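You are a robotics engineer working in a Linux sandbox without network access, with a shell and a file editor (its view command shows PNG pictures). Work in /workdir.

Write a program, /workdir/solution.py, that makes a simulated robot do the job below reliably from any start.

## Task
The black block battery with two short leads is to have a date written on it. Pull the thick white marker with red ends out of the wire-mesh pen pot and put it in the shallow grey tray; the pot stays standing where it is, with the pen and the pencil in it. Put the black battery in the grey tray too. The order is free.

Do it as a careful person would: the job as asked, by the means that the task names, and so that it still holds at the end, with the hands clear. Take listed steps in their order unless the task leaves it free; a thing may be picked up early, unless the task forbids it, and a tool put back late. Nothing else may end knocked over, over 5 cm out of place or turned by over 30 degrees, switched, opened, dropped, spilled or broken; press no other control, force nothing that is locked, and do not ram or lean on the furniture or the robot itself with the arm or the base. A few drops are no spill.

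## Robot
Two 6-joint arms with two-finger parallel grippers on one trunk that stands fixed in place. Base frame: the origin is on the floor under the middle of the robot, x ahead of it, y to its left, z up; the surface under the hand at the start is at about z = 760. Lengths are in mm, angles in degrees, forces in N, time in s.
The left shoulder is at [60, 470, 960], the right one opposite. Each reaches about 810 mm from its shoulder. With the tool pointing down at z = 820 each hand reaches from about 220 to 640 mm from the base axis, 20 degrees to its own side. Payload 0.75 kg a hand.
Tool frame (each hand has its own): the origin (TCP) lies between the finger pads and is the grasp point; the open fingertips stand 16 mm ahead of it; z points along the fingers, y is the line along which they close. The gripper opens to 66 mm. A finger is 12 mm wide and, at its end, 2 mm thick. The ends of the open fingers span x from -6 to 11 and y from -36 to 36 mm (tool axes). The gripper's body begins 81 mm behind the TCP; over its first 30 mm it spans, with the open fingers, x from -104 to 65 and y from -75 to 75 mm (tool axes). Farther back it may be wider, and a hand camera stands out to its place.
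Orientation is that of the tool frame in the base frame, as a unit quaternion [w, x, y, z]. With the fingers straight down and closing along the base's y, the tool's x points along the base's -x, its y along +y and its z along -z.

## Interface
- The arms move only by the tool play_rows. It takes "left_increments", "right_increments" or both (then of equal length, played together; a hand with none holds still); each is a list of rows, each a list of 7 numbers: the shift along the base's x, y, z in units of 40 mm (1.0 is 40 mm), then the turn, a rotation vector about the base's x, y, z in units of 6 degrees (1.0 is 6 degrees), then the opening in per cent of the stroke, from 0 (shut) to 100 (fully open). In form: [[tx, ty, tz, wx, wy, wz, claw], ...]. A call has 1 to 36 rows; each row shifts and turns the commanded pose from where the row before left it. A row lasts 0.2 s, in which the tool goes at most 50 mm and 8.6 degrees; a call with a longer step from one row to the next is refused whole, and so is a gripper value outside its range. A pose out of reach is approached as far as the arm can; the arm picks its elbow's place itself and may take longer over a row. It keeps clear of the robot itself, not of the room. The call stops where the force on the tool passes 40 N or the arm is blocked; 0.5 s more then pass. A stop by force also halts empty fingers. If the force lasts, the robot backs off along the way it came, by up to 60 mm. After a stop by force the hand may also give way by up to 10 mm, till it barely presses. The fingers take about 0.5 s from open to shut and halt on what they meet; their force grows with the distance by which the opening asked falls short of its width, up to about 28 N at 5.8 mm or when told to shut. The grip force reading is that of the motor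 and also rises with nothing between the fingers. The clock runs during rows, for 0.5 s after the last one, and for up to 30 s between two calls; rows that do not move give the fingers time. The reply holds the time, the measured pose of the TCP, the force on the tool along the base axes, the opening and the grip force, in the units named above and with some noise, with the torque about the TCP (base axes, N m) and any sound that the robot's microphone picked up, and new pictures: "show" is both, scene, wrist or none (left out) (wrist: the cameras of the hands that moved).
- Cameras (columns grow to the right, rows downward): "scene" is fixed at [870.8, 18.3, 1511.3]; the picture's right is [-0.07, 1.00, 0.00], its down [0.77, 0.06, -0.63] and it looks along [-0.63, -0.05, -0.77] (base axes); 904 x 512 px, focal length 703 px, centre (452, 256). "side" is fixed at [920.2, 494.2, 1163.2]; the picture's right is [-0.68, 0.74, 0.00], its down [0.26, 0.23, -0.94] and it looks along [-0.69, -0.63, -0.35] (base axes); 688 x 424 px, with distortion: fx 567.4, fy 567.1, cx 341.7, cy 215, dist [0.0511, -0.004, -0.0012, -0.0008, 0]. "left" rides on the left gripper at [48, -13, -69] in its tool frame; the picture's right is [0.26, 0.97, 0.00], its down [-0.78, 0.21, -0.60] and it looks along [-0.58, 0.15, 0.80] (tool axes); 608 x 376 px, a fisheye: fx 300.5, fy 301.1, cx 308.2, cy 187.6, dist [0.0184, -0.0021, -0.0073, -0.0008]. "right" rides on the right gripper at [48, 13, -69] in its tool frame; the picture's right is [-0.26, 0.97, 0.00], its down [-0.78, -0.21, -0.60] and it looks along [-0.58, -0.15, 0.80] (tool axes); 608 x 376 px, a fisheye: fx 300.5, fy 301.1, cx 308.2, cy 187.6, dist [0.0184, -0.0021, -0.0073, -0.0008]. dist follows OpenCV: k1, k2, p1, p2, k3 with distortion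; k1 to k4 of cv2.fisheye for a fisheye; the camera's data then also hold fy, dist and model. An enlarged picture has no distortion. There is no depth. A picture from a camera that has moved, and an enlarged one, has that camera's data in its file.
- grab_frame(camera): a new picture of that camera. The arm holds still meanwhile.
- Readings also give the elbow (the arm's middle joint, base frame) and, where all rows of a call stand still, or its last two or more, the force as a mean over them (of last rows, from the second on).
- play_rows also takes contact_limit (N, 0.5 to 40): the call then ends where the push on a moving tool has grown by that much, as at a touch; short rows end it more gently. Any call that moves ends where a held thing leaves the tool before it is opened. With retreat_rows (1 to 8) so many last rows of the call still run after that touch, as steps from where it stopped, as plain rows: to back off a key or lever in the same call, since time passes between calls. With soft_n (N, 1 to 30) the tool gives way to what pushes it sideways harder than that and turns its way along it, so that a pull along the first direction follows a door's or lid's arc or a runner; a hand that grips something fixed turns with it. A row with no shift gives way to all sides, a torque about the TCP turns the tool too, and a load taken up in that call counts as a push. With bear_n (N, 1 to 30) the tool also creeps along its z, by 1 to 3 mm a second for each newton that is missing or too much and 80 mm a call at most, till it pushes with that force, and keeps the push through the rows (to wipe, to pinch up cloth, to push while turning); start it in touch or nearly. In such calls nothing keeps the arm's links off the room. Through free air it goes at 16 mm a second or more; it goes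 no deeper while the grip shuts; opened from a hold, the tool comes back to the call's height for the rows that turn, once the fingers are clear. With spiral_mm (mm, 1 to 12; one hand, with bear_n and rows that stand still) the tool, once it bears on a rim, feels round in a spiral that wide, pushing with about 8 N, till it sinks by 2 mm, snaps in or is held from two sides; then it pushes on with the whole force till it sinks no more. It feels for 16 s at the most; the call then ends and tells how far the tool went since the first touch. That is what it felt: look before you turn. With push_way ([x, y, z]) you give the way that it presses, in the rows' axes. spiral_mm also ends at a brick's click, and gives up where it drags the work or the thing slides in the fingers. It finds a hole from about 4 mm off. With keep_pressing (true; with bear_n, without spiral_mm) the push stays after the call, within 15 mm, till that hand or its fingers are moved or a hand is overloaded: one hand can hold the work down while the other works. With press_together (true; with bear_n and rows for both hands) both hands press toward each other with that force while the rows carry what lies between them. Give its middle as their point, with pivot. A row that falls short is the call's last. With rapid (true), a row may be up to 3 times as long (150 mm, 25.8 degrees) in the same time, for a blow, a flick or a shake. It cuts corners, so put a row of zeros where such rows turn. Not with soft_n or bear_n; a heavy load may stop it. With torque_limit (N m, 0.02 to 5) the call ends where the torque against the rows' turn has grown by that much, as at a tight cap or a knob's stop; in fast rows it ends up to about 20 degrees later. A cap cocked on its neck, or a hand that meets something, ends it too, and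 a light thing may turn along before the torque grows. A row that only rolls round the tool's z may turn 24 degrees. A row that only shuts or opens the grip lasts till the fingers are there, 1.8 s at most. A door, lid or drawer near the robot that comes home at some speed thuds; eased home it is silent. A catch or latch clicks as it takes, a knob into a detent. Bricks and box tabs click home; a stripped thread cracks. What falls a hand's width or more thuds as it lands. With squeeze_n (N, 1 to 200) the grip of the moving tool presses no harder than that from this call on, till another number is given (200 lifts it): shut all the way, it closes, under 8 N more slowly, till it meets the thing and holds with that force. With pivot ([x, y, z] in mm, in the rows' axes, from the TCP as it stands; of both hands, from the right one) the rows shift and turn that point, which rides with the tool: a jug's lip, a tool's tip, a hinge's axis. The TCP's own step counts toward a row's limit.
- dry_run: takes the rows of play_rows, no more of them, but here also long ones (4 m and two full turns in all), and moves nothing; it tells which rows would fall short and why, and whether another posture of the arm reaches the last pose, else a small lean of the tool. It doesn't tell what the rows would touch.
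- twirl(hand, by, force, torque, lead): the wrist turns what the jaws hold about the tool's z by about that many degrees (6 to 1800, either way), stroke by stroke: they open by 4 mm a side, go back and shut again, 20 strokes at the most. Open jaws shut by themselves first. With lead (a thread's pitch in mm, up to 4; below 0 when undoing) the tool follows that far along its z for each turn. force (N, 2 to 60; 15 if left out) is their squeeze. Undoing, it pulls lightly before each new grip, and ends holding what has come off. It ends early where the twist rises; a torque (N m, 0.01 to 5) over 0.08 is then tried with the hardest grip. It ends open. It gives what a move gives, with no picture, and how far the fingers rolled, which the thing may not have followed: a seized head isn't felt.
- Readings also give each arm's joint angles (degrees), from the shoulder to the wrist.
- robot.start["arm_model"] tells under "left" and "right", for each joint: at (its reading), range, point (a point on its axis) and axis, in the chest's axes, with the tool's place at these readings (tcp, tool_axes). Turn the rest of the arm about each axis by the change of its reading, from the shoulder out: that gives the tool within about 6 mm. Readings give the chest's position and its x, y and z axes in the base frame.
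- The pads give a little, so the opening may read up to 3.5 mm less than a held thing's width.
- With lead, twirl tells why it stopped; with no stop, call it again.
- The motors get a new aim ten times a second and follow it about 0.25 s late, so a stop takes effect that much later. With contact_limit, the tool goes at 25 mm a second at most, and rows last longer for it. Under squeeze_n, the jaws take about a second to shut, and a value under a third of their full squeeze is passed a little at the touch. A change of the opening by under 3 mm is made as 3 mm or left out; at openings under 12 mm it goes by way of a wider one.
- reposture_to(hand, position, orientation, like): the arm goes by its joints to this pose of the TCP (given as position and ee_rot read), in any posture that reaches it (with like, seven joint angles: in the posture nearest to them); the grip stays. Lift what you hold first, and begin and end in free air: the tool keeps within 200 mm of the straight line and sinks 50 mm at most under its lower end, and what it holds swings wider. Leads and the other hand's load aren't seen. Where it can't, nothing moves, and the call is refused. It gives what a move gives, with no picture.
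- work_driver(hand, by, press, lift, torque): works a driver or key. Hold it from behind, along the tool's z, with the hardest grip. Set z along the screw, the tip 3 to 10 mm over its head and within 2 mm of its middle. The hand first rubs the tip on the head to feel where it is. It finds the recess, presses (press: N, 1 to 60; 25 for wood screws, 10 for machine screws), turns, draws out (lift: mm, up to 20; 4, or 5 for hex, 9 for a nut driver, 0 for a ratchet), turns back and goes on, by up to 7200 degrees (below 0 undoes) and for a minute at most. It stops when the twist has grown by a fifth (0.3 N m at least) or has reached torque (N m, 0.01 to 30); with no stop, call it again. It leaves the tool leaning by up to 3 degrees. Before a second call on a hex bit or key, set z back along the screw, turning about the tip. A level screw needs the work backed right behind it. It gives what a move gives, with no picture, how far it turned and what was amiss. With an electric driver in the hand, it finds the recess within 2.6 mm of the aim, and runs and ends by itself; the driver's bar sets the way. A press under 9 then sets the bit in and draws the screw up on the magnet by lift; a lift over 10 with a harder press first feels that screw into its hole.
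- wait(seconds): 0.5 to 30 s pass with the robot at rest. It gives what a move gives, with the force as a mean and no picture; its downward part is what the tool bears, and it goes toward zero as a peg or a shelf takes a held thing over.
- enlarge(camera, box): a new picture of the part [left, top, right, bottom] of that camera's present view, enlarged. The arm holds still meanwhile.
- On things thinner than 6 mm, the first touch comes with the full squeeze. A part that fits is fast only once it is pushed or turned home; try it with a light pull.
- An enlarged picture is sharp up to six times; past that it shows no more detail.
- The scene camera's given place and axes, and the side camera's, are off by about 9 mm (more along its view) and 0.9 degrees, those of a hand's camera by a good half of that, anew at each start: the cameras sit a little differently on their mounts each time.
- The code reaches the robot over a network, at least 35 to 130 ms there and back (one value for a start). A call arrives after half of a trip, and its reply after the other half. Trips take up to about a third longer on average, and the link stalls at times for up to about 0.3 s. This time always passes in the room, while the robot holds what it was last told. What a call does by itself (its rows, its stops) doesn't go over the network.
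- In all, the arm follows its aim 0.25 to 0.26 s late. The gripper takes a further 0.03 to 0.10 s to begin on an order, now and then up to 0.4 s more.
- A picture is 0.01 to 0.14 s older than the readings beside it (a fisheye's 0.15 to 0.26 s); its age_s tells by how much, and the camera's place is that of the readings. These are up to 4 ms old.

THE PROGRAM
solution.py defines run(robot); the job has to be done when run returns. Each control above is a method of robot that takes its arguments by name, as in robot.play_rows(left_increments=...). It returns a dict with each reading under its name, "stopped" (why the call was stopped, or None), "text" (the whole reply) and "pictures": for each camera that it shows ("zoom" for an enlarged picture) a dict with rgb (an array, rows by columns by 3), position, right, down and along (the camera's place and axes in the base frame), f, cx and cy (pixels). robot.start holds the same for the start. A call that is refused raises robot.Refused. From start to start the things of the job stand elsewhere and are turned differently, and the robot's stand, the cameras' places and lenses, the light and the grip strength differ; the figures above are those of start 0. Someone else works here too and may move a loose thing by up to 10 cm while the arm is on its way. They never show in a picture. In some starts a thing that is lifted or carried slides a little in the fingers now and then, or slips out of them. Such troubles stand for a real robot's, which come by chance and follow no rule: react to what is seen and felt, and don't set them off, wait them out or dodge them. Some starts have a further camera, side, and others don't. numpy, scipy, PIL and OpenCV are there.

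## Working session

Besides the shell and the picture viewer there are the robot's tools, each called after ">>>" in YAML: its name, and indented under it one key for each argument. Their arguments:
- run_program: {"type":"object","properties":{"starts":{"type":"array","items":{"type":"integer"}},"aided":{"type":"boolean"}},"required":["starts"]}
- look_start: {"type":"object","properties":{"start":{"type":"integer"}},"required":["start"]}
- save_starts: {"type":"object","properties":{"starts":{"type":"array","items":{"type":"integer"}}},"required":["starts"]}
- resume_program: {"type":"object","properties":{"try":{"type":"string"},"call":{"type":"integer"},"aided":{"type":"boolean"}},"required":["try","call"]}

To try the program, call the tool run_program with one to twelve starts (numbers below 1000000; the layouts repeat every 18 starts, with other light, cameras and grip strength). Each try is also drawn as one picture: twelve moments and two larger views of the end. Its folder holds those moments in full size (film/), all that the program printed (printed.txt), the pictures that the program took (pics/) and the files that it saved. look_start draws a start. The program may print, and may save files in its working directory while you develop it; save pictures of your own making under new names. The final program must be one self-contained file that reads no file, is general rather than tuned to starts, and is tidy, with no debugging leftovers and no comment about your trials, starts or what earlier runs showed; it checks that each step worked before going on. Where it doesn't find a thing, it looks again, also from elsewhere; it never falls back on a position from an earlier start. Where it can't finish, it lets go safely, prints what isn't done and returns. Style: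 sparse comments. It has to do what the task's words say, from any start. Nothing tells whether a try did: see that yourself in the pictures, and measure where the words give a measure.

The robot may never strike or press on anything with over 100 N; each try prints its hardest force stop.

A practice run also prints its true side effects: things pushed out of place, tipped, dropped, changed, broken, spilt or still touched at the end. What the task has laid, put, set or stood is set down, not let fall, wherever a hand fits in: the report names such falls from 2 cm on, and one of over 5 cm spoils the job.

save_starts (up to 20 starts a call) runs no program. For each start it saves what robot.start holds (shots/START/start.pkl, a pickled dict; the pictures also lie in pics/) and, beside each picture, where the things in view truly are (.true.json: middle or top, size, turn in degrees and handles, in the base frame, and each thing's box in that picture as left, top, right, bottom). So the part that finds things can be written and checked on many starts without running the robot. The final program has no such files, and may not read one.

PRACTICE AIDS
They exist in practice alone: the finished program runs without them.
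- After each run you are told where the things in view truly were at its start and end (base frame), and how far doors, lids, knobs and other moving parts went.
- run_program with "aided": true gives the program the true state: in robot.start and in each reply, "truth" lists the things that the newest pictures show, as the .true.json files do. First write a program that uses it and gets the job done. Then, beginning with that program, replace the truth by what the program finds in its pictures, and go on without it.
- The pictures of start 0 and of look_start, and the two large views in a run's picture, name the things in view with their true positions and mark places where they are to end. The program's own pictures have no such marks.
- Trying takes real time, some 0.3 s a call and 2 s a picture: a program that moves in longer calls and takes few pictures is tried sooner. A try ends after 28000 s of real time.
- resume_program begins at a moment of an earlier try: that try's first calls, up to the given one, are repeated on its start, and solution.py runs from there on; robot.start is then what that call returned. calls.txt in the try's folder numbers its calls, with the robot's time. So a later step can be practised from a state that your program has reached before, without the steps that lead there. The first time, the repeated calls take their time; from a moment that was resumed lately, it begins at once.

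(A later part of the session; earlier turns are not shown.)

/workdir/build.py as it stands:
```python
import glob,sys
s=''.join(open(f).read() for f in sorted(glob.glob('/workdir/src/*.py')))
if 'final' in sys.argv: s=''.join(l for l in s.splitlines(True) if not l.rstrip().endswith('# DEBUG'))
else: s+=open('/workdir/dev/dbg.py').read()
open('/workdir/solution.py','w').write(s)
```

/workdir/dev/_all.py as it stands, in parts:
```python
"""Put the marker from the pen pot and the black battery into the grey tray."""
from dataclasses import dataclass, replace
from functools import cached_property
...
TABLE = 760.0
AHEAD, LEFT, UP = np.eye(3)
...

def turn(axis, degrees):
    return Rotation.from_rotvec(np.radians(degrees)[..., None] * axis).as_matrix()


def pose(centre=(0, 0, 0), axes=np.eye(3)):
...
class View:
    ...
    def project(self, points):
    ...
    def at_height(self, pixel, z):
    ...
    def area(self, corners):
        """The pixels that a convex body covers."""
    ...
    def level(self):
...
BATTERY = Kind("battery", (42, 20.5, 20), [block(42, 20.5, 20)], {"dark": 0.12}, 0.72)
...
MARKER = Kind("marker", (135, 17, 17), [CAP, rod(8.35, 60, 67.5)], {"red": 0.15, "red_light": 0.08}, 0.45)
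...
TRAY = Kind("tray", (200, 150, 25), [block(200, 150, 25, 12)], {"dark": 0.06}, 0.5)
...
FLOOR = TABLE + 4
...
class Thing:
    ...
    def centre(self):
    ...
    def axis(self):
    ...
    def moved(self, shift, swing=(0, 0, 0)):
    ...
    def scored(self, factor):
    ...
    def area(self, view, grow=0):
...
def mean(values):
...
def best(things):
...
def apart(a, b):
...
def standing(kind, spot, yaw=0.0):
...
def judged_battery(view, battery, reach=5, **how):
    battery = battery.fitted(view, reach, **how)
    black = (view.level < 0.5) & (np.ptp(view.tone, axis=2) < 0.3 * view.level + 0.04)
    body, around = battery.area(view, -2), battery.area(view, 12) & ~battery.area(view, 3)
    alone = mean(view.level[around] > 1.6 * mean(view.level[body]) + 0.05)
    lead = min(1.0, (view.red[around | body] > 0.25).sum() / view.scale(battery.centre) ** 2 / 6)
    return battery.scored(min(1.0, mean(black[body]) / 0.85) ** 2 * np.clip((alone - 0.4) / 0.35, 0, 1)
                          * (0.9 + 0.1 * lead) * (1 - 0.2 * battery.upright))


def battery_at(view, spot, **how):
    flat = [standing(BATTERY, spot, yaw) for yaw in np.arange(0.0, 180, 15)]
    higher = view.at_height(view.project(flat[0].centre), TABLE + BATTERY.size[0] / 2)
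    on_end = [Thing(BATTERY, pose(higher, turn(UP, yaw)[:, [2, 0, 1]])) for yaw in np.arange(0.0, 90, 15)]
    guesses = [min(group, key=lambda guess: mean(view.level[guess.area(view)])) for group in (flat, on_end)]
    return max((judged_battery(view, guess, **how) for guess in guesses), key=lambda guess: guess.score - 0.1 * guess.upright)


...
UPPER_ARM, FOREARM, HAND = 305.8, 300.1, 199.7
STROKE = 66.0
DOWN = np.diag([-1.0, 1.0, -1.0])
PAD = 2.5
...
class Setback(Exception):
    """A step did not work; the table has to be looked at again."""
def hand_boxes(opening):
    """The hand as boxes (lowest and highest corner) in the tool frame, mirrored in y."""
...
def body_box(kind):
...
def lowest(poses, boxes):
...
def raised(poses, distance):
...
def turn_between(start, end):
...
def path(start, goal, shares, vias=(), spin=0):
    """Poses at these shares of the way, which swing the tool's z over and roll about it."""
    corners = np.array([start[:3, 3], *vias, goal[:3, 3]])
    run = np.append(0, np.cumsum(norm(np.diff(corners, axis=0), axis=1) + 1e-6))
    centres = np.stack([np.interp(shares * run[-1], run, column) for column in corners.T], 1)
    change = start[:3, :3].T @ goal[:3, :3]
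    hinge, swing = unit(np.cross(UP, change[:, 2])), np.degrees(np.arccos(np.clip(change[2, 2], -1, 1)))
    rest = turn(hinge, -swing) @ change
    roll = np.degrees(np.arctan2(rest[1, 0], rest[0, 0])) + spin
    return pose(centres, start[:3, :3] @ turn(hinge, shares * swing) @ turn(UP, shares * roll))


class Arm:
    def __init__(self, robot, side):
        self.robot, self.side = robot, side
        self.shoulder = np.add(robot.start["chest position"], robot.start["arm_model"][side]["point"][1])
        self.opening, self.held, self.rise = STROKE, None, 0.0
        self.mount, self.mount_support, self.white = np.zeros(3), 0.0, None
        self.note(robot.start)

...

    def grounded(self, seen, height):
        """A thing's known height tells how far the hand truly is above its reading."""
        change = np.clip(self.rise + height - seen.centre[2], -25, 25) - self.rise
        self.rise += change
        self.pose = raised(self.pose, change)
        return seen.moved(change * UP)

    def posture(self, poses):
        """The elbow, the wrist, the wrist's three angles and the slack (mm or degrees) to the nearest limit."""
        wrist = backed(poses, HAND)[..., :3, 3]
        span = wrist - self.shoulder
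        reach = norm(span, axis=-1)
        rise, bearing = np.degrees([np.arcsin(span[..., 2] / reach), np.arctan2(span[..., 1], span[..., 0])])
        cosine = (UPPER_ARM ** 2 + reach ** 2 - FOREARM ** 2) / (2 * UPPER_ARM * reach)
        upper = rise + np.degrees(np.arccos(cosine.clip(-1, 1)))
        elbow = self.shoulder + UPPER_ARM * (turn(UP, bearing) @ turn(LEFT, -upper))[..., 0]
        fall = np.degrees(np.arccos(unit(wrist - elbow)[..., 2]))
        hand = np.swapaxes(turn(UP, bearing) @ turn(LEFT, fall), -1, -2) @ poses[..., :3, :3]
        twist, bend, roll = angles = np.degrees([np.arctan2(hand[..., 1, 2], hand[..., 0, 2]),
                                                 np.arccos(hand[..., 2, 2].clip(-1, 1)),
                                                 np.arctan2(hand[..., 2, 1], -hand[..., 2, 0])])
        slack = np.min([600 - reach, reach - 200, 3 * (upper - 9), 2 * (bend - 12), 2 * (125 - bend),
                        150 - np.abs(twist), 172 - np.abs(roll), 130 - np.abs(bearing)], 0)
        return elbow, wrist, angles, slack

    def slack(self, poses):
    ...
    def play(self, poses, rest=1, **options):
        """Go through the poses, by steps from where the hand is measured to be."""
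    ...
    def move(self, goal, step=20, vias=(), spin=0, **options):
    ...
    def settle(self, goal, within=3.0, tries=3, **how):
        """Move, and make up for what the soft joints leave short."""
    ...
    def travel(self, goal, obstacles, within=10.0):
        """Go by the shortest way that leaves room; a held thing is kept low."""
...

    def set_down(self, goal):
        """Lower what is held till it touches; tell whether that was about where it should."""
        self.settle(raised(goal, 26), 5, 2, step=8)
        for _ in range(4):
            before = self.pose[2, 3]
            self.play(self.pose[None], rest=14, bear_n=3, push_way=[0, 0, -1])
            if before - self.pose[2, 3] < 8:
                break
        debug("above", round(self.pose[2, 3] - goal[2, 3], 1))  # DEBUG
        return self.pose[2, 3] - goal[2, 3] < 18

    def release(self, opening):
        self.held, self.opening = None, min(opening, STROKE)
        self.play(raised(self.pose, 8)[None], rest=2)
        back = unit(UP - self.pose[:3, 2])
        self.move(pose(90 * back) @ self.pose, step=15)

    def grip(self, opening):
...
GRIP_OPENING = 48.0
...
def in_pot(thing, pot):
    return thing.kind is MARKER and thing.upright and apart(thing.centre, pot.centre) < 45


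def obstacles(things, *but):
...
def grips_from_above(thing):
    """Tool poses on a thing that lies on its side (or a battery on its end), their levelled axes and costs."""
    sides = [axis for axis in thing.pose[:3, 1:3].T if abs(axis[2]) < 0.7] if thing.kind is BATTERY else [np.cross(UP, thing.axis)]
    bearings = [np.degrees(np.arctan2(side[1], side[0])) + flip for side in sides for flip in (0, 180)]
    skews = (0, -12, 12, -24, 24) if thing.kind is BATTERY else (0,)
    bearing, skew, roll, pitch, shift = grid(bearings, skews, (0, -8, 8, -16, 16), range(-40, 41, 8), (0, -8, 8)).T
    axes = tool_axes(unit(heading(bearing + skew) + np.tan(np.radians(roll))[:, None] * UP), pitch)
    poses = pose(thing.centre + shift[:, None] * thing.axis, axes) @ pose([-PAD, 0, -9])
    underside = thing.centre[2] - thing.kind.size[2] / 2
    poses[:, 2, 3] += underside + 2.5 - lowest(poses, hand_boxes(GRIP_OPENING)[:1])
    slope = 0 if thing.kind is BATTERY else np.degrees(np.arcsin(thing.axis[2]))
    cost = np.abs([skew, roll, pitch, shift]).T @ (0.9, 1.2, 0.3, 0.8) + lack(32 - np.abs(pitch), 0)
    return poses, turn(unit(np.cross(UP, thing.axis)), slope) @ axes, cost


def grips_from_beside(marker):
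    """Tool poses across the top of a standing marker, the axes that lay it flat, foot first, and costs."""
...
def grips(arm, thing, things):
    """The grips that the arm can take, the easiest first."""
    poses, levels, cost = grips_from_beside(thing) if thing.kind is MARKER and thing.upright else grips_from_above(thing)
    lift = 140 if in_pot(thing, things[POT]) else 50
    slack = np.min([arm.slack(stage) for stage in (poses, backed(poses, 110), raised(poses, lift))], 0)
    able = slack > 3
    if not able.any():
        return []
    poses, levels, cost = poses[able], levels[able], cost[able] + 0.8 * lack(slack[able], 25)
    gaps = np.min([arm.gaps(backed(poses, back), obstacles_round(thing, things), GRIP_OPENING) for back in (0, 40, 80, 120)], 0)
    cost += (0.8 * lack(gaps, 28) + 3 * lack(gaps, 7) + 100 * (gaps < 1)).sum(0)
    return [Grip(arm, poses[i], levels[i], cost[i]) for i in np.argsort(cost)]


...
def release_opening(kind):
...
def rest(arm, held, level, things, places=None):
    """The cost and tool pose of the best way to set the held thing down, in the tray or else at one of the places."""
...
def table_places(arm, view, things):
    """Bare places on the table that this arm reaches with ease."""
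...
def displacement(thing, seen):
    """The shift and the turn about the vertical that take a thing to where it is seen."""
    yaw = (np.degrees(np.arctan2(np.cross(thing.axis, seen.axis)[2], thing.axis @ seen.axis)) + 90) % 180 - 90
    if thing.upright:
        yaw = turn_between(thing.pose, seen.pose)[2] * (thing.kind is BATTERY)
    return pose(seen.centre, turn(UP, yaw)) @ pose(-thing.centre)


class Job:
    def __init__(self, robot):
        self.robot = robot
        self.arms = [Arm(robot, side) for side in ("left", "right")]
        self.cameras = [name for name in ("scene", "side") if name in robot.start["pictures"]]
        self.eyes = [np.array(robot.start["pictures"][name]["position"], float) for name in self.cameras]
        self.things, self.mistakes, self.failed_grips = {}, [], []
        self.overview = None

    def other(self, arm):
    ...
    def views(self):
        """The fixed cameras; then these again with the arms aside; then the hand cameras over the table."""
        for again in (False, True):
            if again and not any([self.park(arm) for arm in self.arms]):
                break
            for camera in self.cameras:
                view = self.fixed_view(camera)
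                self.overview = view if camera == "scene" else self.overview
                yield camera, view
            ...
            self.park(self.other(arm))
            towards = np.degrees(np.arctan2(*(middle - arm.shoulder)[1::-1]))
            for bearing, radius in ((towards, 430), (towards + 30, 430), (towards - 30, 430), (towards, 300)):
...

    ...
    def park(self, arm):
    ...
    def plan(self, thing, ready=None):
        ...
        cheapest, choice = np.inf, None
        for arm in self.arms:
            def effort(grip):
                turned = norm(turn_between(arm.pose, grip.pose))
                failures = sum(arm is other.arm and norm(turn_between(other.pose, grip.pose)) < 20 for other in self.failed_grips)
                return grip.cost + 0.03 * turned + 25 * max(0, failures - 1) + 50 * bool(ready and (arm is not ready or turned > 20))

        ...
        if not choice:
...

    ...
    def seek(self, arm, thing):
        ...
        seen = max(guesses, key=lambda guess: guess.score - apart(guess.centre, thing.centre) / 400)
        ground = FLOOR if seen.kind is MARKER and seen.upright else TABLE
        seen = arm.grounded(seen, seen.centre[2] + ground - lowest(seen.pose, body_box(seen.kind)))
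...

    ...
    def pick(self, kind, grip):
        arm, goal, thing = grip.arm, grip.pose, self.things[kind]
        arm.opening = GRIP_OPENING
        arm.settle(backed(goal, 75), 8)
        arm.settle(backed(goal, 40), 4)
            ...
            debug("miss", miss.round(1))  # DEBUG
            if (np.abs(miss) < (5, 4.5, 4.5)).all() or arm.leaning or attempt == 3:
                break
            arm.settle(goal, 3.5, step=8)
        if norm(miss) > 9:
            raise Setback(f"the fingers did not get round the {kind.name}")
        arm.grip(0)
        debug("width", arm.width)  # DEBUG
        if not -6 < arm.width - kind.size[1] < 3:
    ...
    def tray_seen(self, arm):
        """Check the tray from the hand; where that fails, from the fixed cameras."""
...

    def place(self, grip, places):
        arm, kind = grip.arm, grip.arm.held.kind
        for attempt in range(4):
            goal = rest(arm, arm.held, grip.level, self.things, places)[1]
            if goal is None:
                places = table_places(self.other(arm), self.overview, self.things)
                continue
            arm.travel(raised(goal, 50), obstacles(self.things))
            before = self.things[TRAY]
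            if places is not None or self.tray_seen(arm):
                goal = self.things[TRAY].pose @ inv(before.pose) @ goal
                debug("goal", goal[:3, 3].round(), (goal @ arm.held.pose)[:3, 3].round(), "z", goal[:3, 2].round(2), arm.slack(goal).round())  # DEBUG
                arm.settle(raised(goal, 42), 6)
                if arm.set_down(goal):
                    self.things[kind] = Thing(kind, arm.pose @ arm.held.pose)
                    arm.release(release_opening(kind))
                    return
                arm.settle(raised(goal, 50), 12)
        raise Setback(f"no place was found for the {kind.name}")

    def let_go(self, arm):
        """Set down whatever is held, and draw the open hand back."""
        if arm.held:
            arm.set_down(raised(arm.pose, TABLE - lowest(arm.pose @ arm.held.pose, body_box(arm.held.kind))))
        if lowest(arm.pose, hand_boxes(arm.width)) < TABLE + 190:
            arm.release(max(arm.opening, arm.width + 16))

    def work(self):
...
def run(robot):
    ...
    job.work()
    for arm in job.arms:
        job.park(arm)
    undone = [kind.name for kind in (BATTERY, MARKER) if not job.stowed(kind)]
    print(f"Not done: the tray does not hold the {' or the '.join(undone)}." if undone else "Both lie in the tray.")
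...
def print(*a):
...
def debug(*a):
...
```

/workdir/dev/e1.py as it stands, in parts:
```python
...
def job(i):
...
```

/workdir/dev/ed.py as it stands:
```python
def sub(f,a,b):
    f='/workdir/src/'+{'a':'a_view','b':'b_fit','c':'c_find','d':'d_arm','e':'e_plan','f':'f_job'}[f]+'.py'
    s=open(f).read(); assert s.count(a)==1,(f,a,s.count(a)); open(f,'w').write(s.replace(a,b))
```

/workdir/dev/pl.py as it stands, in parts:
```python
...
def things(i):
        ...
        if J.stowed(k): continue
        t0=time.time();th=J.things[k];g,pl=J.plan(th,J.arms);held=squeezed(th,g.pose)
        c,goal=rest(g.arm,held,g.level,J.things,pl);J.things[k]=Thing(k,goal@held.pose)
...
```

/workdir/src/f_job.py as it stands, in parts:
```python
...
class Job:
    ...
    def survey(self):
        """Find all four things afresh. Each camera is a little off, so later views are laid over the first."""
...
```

View /workdir/v/sh.png

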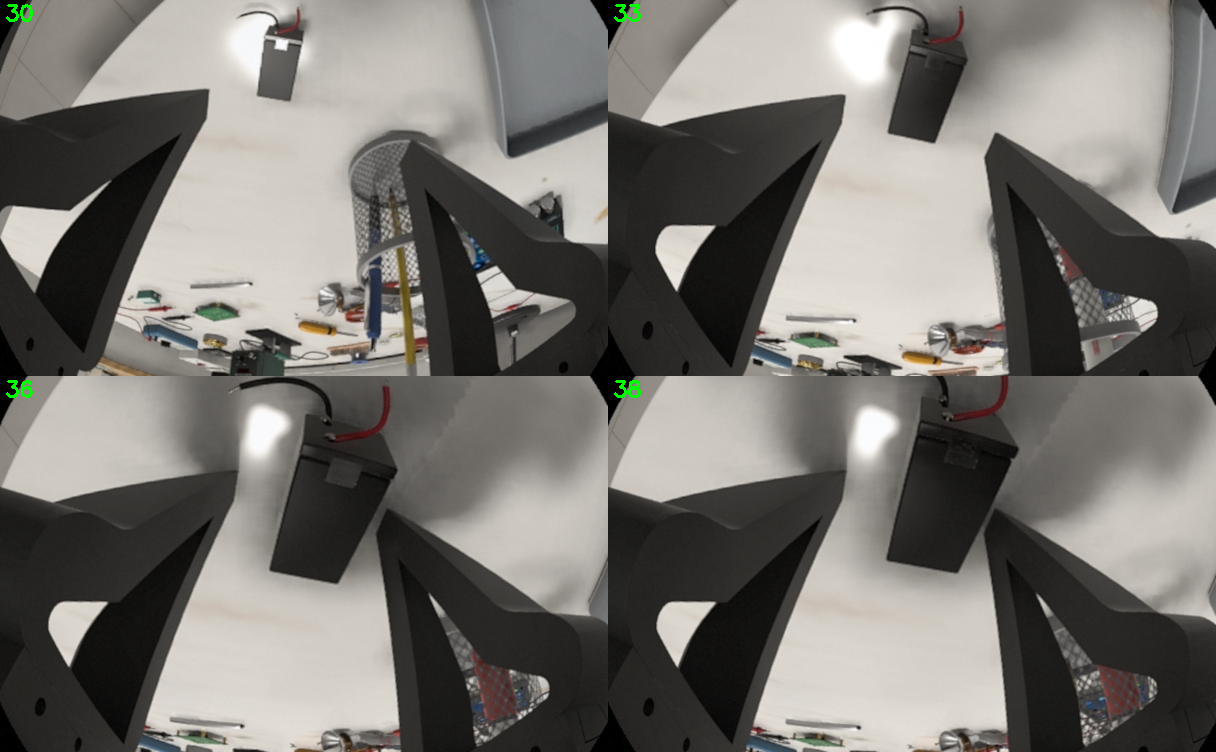

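```bash
cd /workdir/dev && cp -r ../src ../src_014 && python - <<'E'
from ed import sub
sub('c','''                          * (0.9 + 0.1 * lead) * (1 - 0.2 * battery.upright))''','''                          * (0.9 + 0.1 * lead))''')
sub('c','''    flat = [standing(BATTERY, spot, yaw) for yaw in np.arange(0.0, 180, 15)]
    higher = view.at_height(view.project(flat[0].centre), TABLE + BATTERY.size[0] / 2)
    on_end = [Thing(BATTERY, pose(higher, turn(UP, yaw)[:, [2, 0, 1]])) for yaw in np.arange(0.0, 90, 15)]
    guesses = [min(group, key=lambda guess: mean(view.level[guess.area(view)])) for group in (flat, on_end)]
    return max((judged_battery(view, guess, **how) for guess in guesses), key=lambda guess: guess.score - 0.1 * guess.upright)
''','''    guesses = [standing(BATTERY, spot, yaw) for yaw in np.arange(0.0, 180, 15)]
    return judged_battery(view, min(guesses, key=lambda guess: mean(view.level[guess.area(view)])), **how)
''')
sub('e','''    """Tool poses on a thing that lies on its side (or a battery on its end), their levelled axes and costs."""
    sides = [axis for axis in thing.pose[:3, 1:3].T if abs(axis[2]) < 0.7] if thing.kind is BATTERY else [np.cross(UP, thing.axis)]
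    bearings = [np.degrees(np.arctan2(side[1], side[0])) + flip for side in sides for flip in (0, 180)]
''','''    """Tool poses on a thing that lies on its side, their levelled axes and costs."""
    bearings = bearing_of(thing.axis) + np.array([-90, 90])
''')
sub('e','''    slope = 0 if thing.kind is BATTERY else np.degrees(np.arcsin(thing.axis[2]))
''','''    slope = np.degrees(np.arcsin(thing.axis[2]))
''')
sub('e','grips_from_beside(thing) if thing.kind is MARKER and thing.upright else','grips_from_beside(thing) if thing.upright else')
sub('e','return thing.kind is MARKER and thing.upright and apart','return thing.upright and apart')
sub('a','''def turn(axis, degrees):''','''def bearing_of(way):
    return np.degrees(np.arctan2(way[..., 1], way[..., 0]))


def turn(axis, degrees):''')
sub('d','''        rise, bearing = np.degrees([np.arcsin(span[..., 2] / reach), np.arctan2(span[..., 1], span[..., 0])])
''','''        rise, bearing = np.degrees(np.arcsin(span[..., 2] / reach)), bearing_of(span)
''')
sub('d','''    roll = np.degrees(np.arctan2(rest[1, 0], rest[0, 0])) + spin
''','''    roll = bearing_of(rest[:, 0]) + spin
''')
sub('d','600 - reach','REACH - reach')
sub('d','''STROKE = 66.0
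''','''REACH = 585  # of the wrist; farther out, the joints' friction reads as a force that stops the arm
STROKE = 66.0
''')
sub('f','''    yaw = (np.degrees(np.arctan2(np.cross(thing.axis, seen.axis)[2], thing.axis @ seen.axis)) + 90) % 180 - 90
    if thing.upright:
        yaw = turn_between(thing.pose, seen.pose)[2] * (thing.kind is BATTERY)
''','''    yaw = 0.0 if thing.upright else (bearing_of(seen.axis) - bearing_of(thing.axis) + 90) % 180 - 90
''')
sub('f','towards = np.degrees(np.arctan2(*(middle - arm.shoulder)[1::-1]))','towards = bearing_of(middle - arm.shoulder)')
sub('f','ground = FLOOR if seen.kind is MARKER and seen.upright else TABLE','ground = FLOOR if seen.upright else TABLE')

# touch-down
sub('d','''    def grounded(self, seen, height):
        """A thing's known height tells how far the hand truly is above its reading."""
        change = np.clip(self.rise + height - seen.centre[2], -25, 25) - self.rise
        self.rise += change
        self.pose = raised(self.pose, change)
        return seen.moved(change * UP)
''','''    def correct_height(self, change):
        """The hand is truly this much higher than was thought."""
        change = np.clip(self.rise + change, -25, 25) - self.rise
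        self.rise += change
        self.pose = raised(self.pose, change)
        return change

    def grounded(self, seen, height):
        """A thing's known height tells how far the hand truly is above its reading."""
        return seen.moved(self.correct_height(height - seen.centre[2]) * UP)
''')
sub('d','''    def set_down(self, goal):
        """Lower what is held till it touches; tell whether that was about where it should."""
        self.settle(raised(goal, 26), 5, 2, step=8)
        for _ in range(4):
            before = self.pose[2, 3]
            self.play(self.pose[None], rest=14, bear_n=3, push_way=[0, 0, -1])
            if before - self.pose[2, 3] < 8:
                break
''','''    def feel_down(self):
        """Creep down till the hand, or what it holds, touches."""
        for _ in range(12):
            before = self.pose[2, 3]
            self.play(self.pose[None], rest=14, bear_n=3, push_way=[0, 0, -1])
            if before - self.pose[2, 3] < 8:
                break

    def set_down(self, goal):
        """Lower what is held till it touches; tell whether that was about where it should."""
        self.settle(raised(goal, 26), 5, 2, step=8)
        self.feel_down()
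''')
sub('f','''        arm, goal, thing = grip.arm, grip.pose, self.things[kind]
        arm.opening = GRIP_OPENING
''','''        arm, thing = grip.arm, self.things[kind]
        goal, leeway = (grip.pose, (5, 4.5, 4.5)) if thing.upright else (raised(grip.pose, 8), (6, 4.5, 9))
        arm.opening = GRIP_OPENING
''')
sub('f','''            if (np.abs(miss) < (5, 4.5, 4.5)).all() or arm.leaning or attempt == 3:
                break
            arm.settle(goal, 3.5, step=8)
        if norm(miss) > 9:
            raise Setback(f"the fingers did not get round the {kind.name}")
        arm.grip(0)
''','''            if (np.abs(miss) < leeway).all() or arm.leaning or attempt == 3:
                break
            arm.settle(goal, 3.5, step=8)
        if (np.abs(miss) > 2 * np.array(leeway)).any():
            raise Setback(f"the fingers did not get round the {kind.name}")
        if not thing.upright:
            arm.feel_down()
            debug("touch", round(lowest(arm.pose, hand_boxes(GRIP_OPENING)) - TABLE, 1), "rise", round(arm.rise, 1))  # DEBUG
            arm.correct_height(TABLE - lowest(arm.pose, hand_boxes(GRIP_OPENING)))
        arm.grip(0)
''')

# recovery
sub('f','''    def place(self, grip, places):
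        arm, kind = grip.arm, grip.arm.held.kind
        for attempt in range(4):
            goal = rest(arm, arm.held, grip.level, self.things, places)[1]
            if goal is None:
                places = table_places(self.other(arm), self.overview, self.things)
                continue
            arm.travel(raised(goal, 50), obstacles(self.things))
            before = self.things[TRAY]
            if places is not None or self.tray_seen(arm):
                goal = self.things[TRAY].pose @ inv(before.pose) @ goal
                debug("goal", goal[:3, 3].round(), (goal @ arm.held.pose)[:3, 3].round(), "z", goal[:3, 2].round(2), arm.slack(goal).round())  # DEBUG
                arm.settle(raised(goal, 42), 6)
                if arm.set_down(goal):
                    self.things[kind] = Thing(kind, arm.pose @ arm.held.pose)
                    arm.release(release_opening(kind))
                    return
                arm.settle(raised(goal, 50), 12)
        raise Setback(f"no place was found for the {kind.name}")

    def let_go(self, arm):
        """Set down whatever is held, and draw the open hand back."""
        if arm.held:
            arm.set_down(raised(arm.pose, TABLE - lowest(arm.pose @ arm.held.pose, body_box(arm.held.kind))))
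        if lowest(arm.pose, hand_boxes(arm.width)) < TABLE + 190:
            arm.release(max(arm.opening, arm.width + 16))
''','''    def lay(self, grip, places):
        """Lay the held thing in the tray, or at one of the places on the table."""
        arm, kind, tray = grip.arm, grip.arm.held.kind, self.things[TRAY]
        goal = rest(arm, arm.held, grip.level, self.things, places)[1]
        if goal is None:
            raise Setback(f"there is no room for the {kind.name}")
        arm.travel(raised(goal, 50), obstacles(self.things))
        if places is None and not self.tray_seen(arm):
            raise Setback("the tray is not where it was seen")
        goal = self.things[TRAY].pose @ inv(tray.pose) @ goal
        debug("goal", goal[:3, 3].round(), (goal @ arm.held.pose)[:3, 3].round(), "z", goal[:3, 2].round(2), arm.slack(goal).round())  # DEBUG
        arm.settle(raised(goal, 42), 6)
        if not arm.set_down(goal):
            arm.move(raised(goal, 60))
            raise Setback(f"something is under the {kind.name}")
        self.things[kind] = self.laid[kind] = Thing(kind, arm.pose @ arm.held.pose)
        arm.release(release_opening(kind))

    def place(self, grip, places):
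        """Where the tray fails again and again, the thing goes on the table, to be taken anew."""
        for attempt in range(5):
            if attempt == 3:
                places = table_places(self.other(grip.arm), self.overview, self.things)
            try:
                return self.lay(grip, places)
            except Setback as setback:
                if not grip.arm.held or attempt == 4:
                    raise
                print(f"Trying again: {setback}")

    def retire(self, arm):
        """Set down whatever is held, draw the open hand back and take the arm aside."""
        with suppress(Setback, self.robot.Refused):
            if arm.held:
                arm.feel_down()
        with suppress(Setback, self.robot.Refused):
            if arm.held or arm.engaged:
                arm.release(max(arm.opening, arm.width + 16))
            self.park(arm)
''')
sub('f','''                for arm in self.arms:
                    self.let_go(arm)
            for arm in self.arms:
                self.park(arm)
''','''            for arm in self.arms:
                self.retire(arm)
''')
sub('f','''    for arm in job.arms:
        job.park(arm)
''','''    for arm in job.arms:
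        job.retire(arm)
''')
sub('f','''        arm.opening = GRIP_OPENING
        arm.settle(backed''','''        arm.opening, arm.engaged = GRIP_OPENING, True
        arm.settle(backed''')
sub('d','''        self.opening, self.held, self.rise = STROKE, None, 0.0
''','''        self.opening, self.held, self.engaged, self.rise = STROKE, None, False, 0.0
''')
sub('d','''        self.held, self.opening = None, min(opening, STROKE)
''','''        self.held, self.engaged, self.opening = None, False, min(opening, STROKE)
''')
sub('f','if arm.held or arm.engaged:','if arm.engaged:')
sub('f','self.things, self.mistakes, self.failed_grips = {}, [], []','self.things, self.laid, self.mistakes, self.failed_grips = {}, {}, [], []')
sub('a','from dataclasses import','from contextlib import suppress\nfrom dataclasses import')
E
sed -i 's/J.plan(th,J.arms)/J.plan(th)/' pl.py; OMP_NUM_THREADS=1 python pl.py $(seq 0 17) 2>&1 | cut -c1-220
```

```text
--- 0
plan right cost 0 46 relay [ 496. -197.  779.] z [ 0.  0. -1.] y [0.22 0.97 0.  ]
      battery gaps [240. 225.  30.  77.] sl 70.0 ->  battery(348,-2,770 yaw25 el0 s0.00) in -102.0 sl 33.0 gaps [94. 32. 24. 40.] 1.3s
plan left cost 8 13 tray [348.  -2. 781.] z [ 0.25  0.11 -0.96] y [-0.41  0.91  0.  ]
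      battery gaps [73. 35. 26. 43.] sl 36.0 ->  battery(436,192,774 yaw100 el-0 s0.00) in 27.0 sl 27.0 gaps [178.  30. 112. 128.] 1.1s
plan left cost 31 46 tray [472. -27. 876.] z [-0.   -0.9  -0.44] y [-1.  0.  0.]
      marker gaps [218.  29.  60.   5.  19.] sl 65.0 ->  marker(442,144,773 yaw180 el4 s0.00) in 29.0 sl 44.0 gaps [116.  17. 102.  17.] 2.8s
--- 1
plan right cost 0 48 relay [ 457. -185.  779.] z [ 0.  0. -1.] y [0.96 0.29 0.  ]
      battery gaps [194. 231.  85. 131.] sl 63.0 ->  battery(364,-2,770 yaw24 el0 s0.00) in -153.0 sl 25.0 gaps [71. 77. 46. 81.] 1.3s
plan left cost 11 16 tray [364.  -2. 781.] z [ 0.25  0.11 -0.96] y [-0.41  0.91  0.  ]
      battery gaps [88. 78. 30. 63.] sl 29.0 ->  battery(479,241,774 yaw-6 el-0 s0.00) in 26.0 sl 42.0 gaps [203.  29. 132. 146.] 1.0s
plan left cost 31 43 tray [522.  23. 876.] z [-0.   -0.9  -0.44] y [-1.  0.  0.]
      marker gaps [247.  29.  63.   5.  19.] sl 51.0 ->  marker(427,221,773 yaw-90 el4 s0.00) in 29.0 sl 31.0 gaps [166.  15.  48.  21.] 2.5s
--- 2
plan right cost 7 21 tray [ 400. -205.  780.] z [-0.38  0.15 -0.91] y [0.36 0.93 0.  ]
      battery gaps [174. 161.  53.  99.] sl 86.0 ->  battery(357,86,774 yaw92 el-0 s0.00) in 32.0 sl 29.0 gaps [97. 13. 29. 56.] 1.9s
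plan left cost 34 45 tray [472. -29. 884.] z [-0.   -0.93 -0.37] y [ 1. -0.  0.]
      marker gaps [218.  61.  99.   8.  14.] sl 59.0 ->  marker(412,117,773 yaw83 el4 s0.00) in 29.0 sl 60.0 gaps [160.  15.  75.  29.] 1.2s
--- 3
plan right cost 0 45 relay [ 478. -224.  779.] z [ 0.  0. -1.] y [-0.24  0.97  0.  ]
      battery gaps [222. 211.  55. 104.] sl 86.0 ->  battery(316,-2,770 yaw-174 el0 s0.00) in -123.0 sl 47.0 gaps [34. 49. 51. 81.] 1.0s
plan left cost 0 9 tray [314.  -2. 779.] z [ 0.  0. -1.] y [ 0.11 -0.99  0.  ]
      battery gaps [34. 43. 51. 81.] sl 49.0 ->  battery(361,144,774 yaw-114 el0 s0.00) in 27.0 sl 75.0 gaps [ 99.  29. 109. 124.] 1.0s
plan left cost 30 46 tray [471. -28. 884.] z [ 0.16 -0.91 -0.37] y [0.98 0.17 0.  ]
      marker gaps [205.  61. 106.   8.  18.] sl 49.0 ->  marker(392,183,775 yaw-30 el4 s0.00) in 29.0 sl 33.0 gaps [155.  15.  78.  18.] 3.1s
--- 4
plan right cost 55 71 tray [ 452. -186.  778.] z [ 0.28  0.58 -0.77] y [ 0.9  -0.44  0.  ]
      battery gaps [163. 208.  15.  62.] sl 22.0 ->  battery(364,149,774 yaw-101 el-0 s0.00) in 51.0 sl 25.0 gaps [88. 23. 36. 67.] 2.4s
plan left cost 31 70 tray [422. -78. 884.] z [-0.   -0.93 -0.37] y [ 1. -0.  0.]
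      marker gaps [170.  75. 121.   8.  18.] sl 57.0 ->  marker(399,178,773 yaw-22 el4 s0.00) in 16.0 sl 28.0 gaps [159.  10. 133.   9.] 4.1s
--- 5
plan right cost 58 64 tray [ 450. -180.  786.] z [ 0.22  0.5  -0.84] y [-0.8   0.58  0.14]
      battery gaps [174. 147.  10.  50.] sl 21.0 ->  battery(347,108,775 yaw-149 el-4 s0.00) in 27.0 sl 43.0 gaps [ 60.  25.  84. 100.] 0.5s
plan left cost 39 54 tray [422. -78. 887.] z [-0.   -0.98 -0.17] y [ 1. -0.  0.]
      marker gaps [167.  48.  99.   9.  19.] sl 38.0 ->  marker(328,62,773 yaw165 el4 s0.00) in 29.0 sl 45.0 gaps [ 21.  18. 100.  19.] 4.0s
--- 6
plan right cost 12 59 relay [ 436. -140.  781.] z [ 0.17  0.21 -0.96] y [-0.78  0.63  0.  ]
      battery gaps [166. 185.  19.  66.] sl 42.0 ->  battery(316,-2,770 yaw-39 el0 s0.00) in -120.0 sl 59.0 gaps [77. 66. 25. 63.] 1.0s
plan left cost 1 6 tray [318.  -4. 779.] z [ 0.  0. -1.] y [0.63 0.78 0.  ]
      battery gaps [64. 58. 29. 72.] sl 45.0 ->  battery(374,190,774 yaw-152 el0 s0.00) in 26.0 sl 63.0 gaps [ 84.  27.  95. 112.] 0.9s
plan left cost 38 55 tray [472.  21. 884.] z [-0.   -0.96 -0.28] y [ 1. -0.  0.]
      marker gaps [216.  59.  99.   6.  15.] sl 45.0 ->  marker(407,228,773 yaw128 el4 s0.00) in 29.0 sl 24.0 gaps [ 93.  18. 132.  18.] 3.7s
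--- 7
plan right cost 0 45 relay [ 492. -171.  779.] z [ 0.  0. -1.] y [0.09 1.   0.  ]
      battery gaps [239. 225. 102. 151.] sl 59.0 ->  battery(348,-18,770 yaw-5 el0 s0.00) in -163.0 sl 50.0 gaps [57. 97. 33. 73.] 1.0s
plan left cost 2 11 tray [344. -18. 780.] z [ 0.14 -0.01 -0.99] y [-0.09 -1.    0.  ]
      battery gaps [39. 95. 41. 80.] sl 36.0 ->  battery(404,179,774 yaw-95 el-0 s0.00) in 27.0 sl 57.0 gaps [145.  29.  45.  61.] 1.0s
plan left cost 34 49 tray [472.  71. 884.] z [-0.   -0.93 -0.37] y [ 1. -0.  0.]
      marker gaps [218.  67.  70.   8.  14.] sl 47.0 ->  marker(436,225,773 yaw-8 el4 s0.00) in 29.0 sl 31.0 gaps [191.  14.  51.  20.] 3.3s
--- 8
plan right cost 46 73 tray [ 382. -146.  782.] z [ 0.6   0.22 -0.77] y [-0.34  0.94  0.  ]
      battery gaps [ 79. 146.  29.  68.] sl 20.0 ->  battery(405,139,774 yaw-130 el-0 s0.00) in 38.0 sl 14.0 gaps [109.  14. 100. 115.] 1.8s
plan left cost 36 63 tray [472. -78. 879.] z [-0.   -0.94 -0.34] y [-1.  0.  0.]
      marker gaps [214.  29.  66.   8.  14.] sl 38.0 ->  marker(410,184,773 yaw142 el4 s0.00) in 29.0 sl 18.0 gaps [101.  17. 197.   9.] 3.2s
--- 9
plan left cost 19 25 tray [665. 462. 787.] z [ 0.27  0.04 -0.96] y [0.95 0.13 0.28]
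      battery gaps [260. 293. 120. 166.] sl 34.0 ->  battery(294,774,774 yaw-172 el-0 s0.00) in 27.0 sl 37.0 gaps [126.  24.  76.  91.] 0.4s
plan left cost 33 48 tray [496. 668. 884.] z [ 0.6  -0.71 -0.37] y [0.77 0.64 0.  ]
      marker gaps [222.  90. 118.   8.  15.] sl 42.0 ->  marker(248,754,777 yaw-75 el4 s0.00) in 27.0 sl 30.0 gaps [ 47.  16. 121.  17.] 2.8s
--- 10
plan right cost 2 50 relay [ 440. -143.  780.] z [ 0.   -0.14 -0.99] y [1.   0.03 0.  ]
      battery gaps [178. 155.  45.  87.] sl 38.0 ->  battery(380,14,770 yaw69 el-0 s0.00) in -123.0 sl 30.0 gaps [114.  68.  25.  59.] 1.2s
plan left cost 10 15 tray [380.  17. 783.] z [ 0.13 -0.05 -0.99] y [-0.93  0.35 -0.14]
      battery gaps [108.  66.  33.  65.] sl 43.0 ->  battery(443,240,774 yaw-28 el-0 s0.00) in 26.0 sl 78.0 gaps [195.  24. 134. 150.] 0.8s
plan left cost 30 45 tray [521.  22. 884.] z [ 0.16 -0.91 -0.37] y [0.98 0.17 0.  ]
      marker gaps [246.  62. 121.   8.  18.] sl 55.0 ->  marker(469,191,775 yaw-128 el4 s0.00) in 29.0 sl 78.0 gaps [147.  16.  43.  18.] 2.7s
--- 11
plan right cost 22 44 tray [ 471. -127.  782.] z [ 0.22  0.48 -0.85] y [-0.91  0.41  0.  ]
      battery gaps [189. 164.  42.  88.] sl 23.0 ->  battery(329,134,774 yaw-99 el-0 s0.00) in 27.0 sl 28.0 gaps [60. 11. 17. 32.] 1.3s
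plan left cost 31 43 tray [422.  21. 881.] z [-0.   -0.88 -0.47] y [ 1. -0.  0.]
      marker gaps [172.  69.  89.   6.  19.] sl 52.0 ->  marker(377,176,774 yaw-15 el4 s0.00) in 29.0 sl 34.0 gaps [137.  15.  42.  22.] 3.1s
--- 12
plan right cost 10 55 relay [ 471. -136.  783.] z [ 0.01  0.14 -0.99] y [0.07 0.99 0.14]
      battery gaps [218. 178.  30.  77.] sl 73.0 ->  battery(332,-18,770 yaw-154 el0 s0.00) in -137.0 sl 30.0 gaps [41. 58. 34. 68.] 1.2s
plan left cost 10 18 tray [329. -18. 783.] z [ 0.06 -0.13 -0.99] y [ 0.43 -0.89  0.14]
      battery gaps [41. 52. 33. 68.] sl 55.0 ->  battery(388,237,774 yaw-4 el-0 s0.00) in 27.0 sl 80.0 gaps [138.  24. 117. 133.] 0.9s
plan left cost 34 52 tray [472.  21. 884.] z [-0.   -0.93 -0.37] y [ 1. -0.  0.]
      marker gaps [218.  61. 123.   8.  14.] sl 52.0 ->  marker(435,207,773 yaw-112 el4 s0.00) in 16.0 sl 81.0 gaps [144.  21.  35.  23.] 3.9s
--- 13
plan right cost 20 29 tray [ 469. -148.  783.] z [ 0.12  0.53 -0.84] y [ 0.9  -0.42 -0.14]
      battery gaps [196. 171.  27.  73.] sl 40.0 ->  battery(361,126,774 yaw-145 el0 s0.00) in 27.0 sl 28.0 gaps [28. 21. 48. 63.] 1.4s
plan left cost 34 55 tray [421. -28. 884.] z [ 0.17 -0.95 -0.28] y [0.98 0.17 0.  ]
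      marker gaps [154.  53.  73.   7.  19.] sl 29.0 ->  marker(316,129,775 yaw105 el4 s0.00) in 30.0 sl 29.0 gaps [ 38.  16. 101.  10.] 3.7s
--- 14
plan right cost 45 61 tray [ 392. -190.  782.] z [ 0.59  0.25 -0.77] y [-0.39  0.92  0.  ]
      battery gaps [ 87. 155.  15.  58.] sl 14.0 ->  battery(419,106,774 yaw-142 el-0 s0.00) in 39.0 sl 28.0 gaps [116.  15.  57.  70.] 2.1s
plan left cost 38 61 tray [422. -77. 879.] z [-0.   -0.94 -0.34] y [-1.  0.  0.]
      marker gaps [168.  20.  35.   8.  18.] sl 52.0 ->  marker(428,150,773 yaw135 el4 s0.00) in 29.0 sl 26.0 gaps [127.  16. 163.   8.] 3.2s
--- 15
plan right cost 21 53 tray [ 338. -182.  778.] z [-0.17  0.62 -0.77] y [0.97 0.26 0.  ]
      battery gaps [ 88. 212.  27.  72.] sl 62.0 ->  battery(409,139,774 yaw45 el-0 s0.00) in 38.0 sl 13.0 gaps [81.  9. 79. 99.] 2.0s
plan left cost 35 62 tray [421. -77. 879.] z [ 0.16 -0.93 -0.34] y [-0.98 -0.17  0.  ]
      marker gaps [155.  24.  48.   7.  18.] sl 36.0 ->  marker(408,194,775 yaw142 el4 s0.00) in 26.0 sl 17.0 gaps [100.  15. 208.  12.] 4.1s
--- 16
plan right cost 16 185 tray [ 408. -163.  782.] z [ 0.53  0.06 -0.85] y [-0.1   0.99  0.  ]
      battery gaps [115. 182. 105. 151.] sl 27.0 ->  battery(395,137,774 yaw-122 el-0 s0.00) in 18.0 sl 8.0 gaps [106.   0.  60.  84.] 1.3s
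plan left cost 35 43 tray [522.  22. 879.] z [-0.   -0.94 -0.34] y [-1.  0.  0.]
      marker gaps [243.  33.  82.   8.  14.] sl 55.0 ->  marker(397,211,773 yaw45 el4 s0.00) in 29.0 sl 51.0 gaps [169.  18. 154.  27.] 0.9s
--- 17
plan right cost 24 46 tray [ 381. -122.  782.] z [-0.19  0.61 -0.77] y [-0.96 -0.29  0.  ]
      battery gaps [133. 144.  23.  65.] sl 52.0 ->  battery(403,130,774 yaw-118 el-0 s0.00) in 33.0 sl 25.0 gaps [113.  10.  41.  56.] 1.8s
plan left cost 34 50 tray [472. -29. 884.] z [-0.   -0.93 -0.37] y [ 1. -0.  0.]
      marker gaps [218.  61.  88.   8.  14.] sl 59.0 ->  marker(454,153,773 yaw75 el4 s0.00) in 28.0 sl 78.0 gaps [210.  12.  98.  20.] 3.0s
```

```bash
cd /workdir/dev && python - <<'E'
from ed import sub
sub('f','''            kind = None
            try:
                self.survey()
''','''            kind = None
            for arm in self.arms:
                self.retire(arm)
            try:
                self.survey()
''')
sub('f','''                if kind:
                    setbacks[kind] += 1
            for arm in self.arms:
                self.retire(arm)
''','''                if kind:
                    setbacks[kind] += 1
''')
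sub('f','''                seen[kind] = best(filter(None, [seen.get(kind), guess]))
''','''                if kind in self.laid and apart(guess.centre, self.laid[kind].centre) < 60:
                    guess = guess.scored(1.3)
                seen[kind] = best(filter(None, [seen.get(kind), guess]))
''')
E
cd .. && python build.py && python -c "import solution" && sed -n '/def work(self)/,$p' src/f_job.py
```

```text
    def work(self):
        setbacks = {BATTERY: 0, MARKER: 0}
        for _ in range(ROUNDS):
            kind = None
            for arm in self.arms:
                self.retire(arm)
            try:
                self.survey()
                undone = [kind for kind in setbacks if kind in self.things and not self.stowed(kind)]
                if not undone or not {TRAY, POT} <= self.things.keys():
                    return
                kind = min(undone, key=lambda kind: setbacks[kind] // 3)
                grip, places = self.approach(kind)
                self.failed_grips.append(grip)
                self.pick(kind, grip)
                self.failed_grips.pop()
                self.place(grip, places)
            except (Setback, self.robot.Refused) as setback:
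                print(f"Trying again: {setback}")
                if kind:
                    setbacks[kind] += 1


def run(robot):
    robot = watched(robot)  # DEBUG
    job = Job(robot)
    job.work()
    for arm in job.arms:
        job.retire(arm)
    undone = [kind.name for kind in (BATTERY, MARKER) if not job.stowed(kind)]
    print(f"Not done: the tray does not hold the {' or the '.join(undone)}." if undone else "Both lie in the tray.")
```

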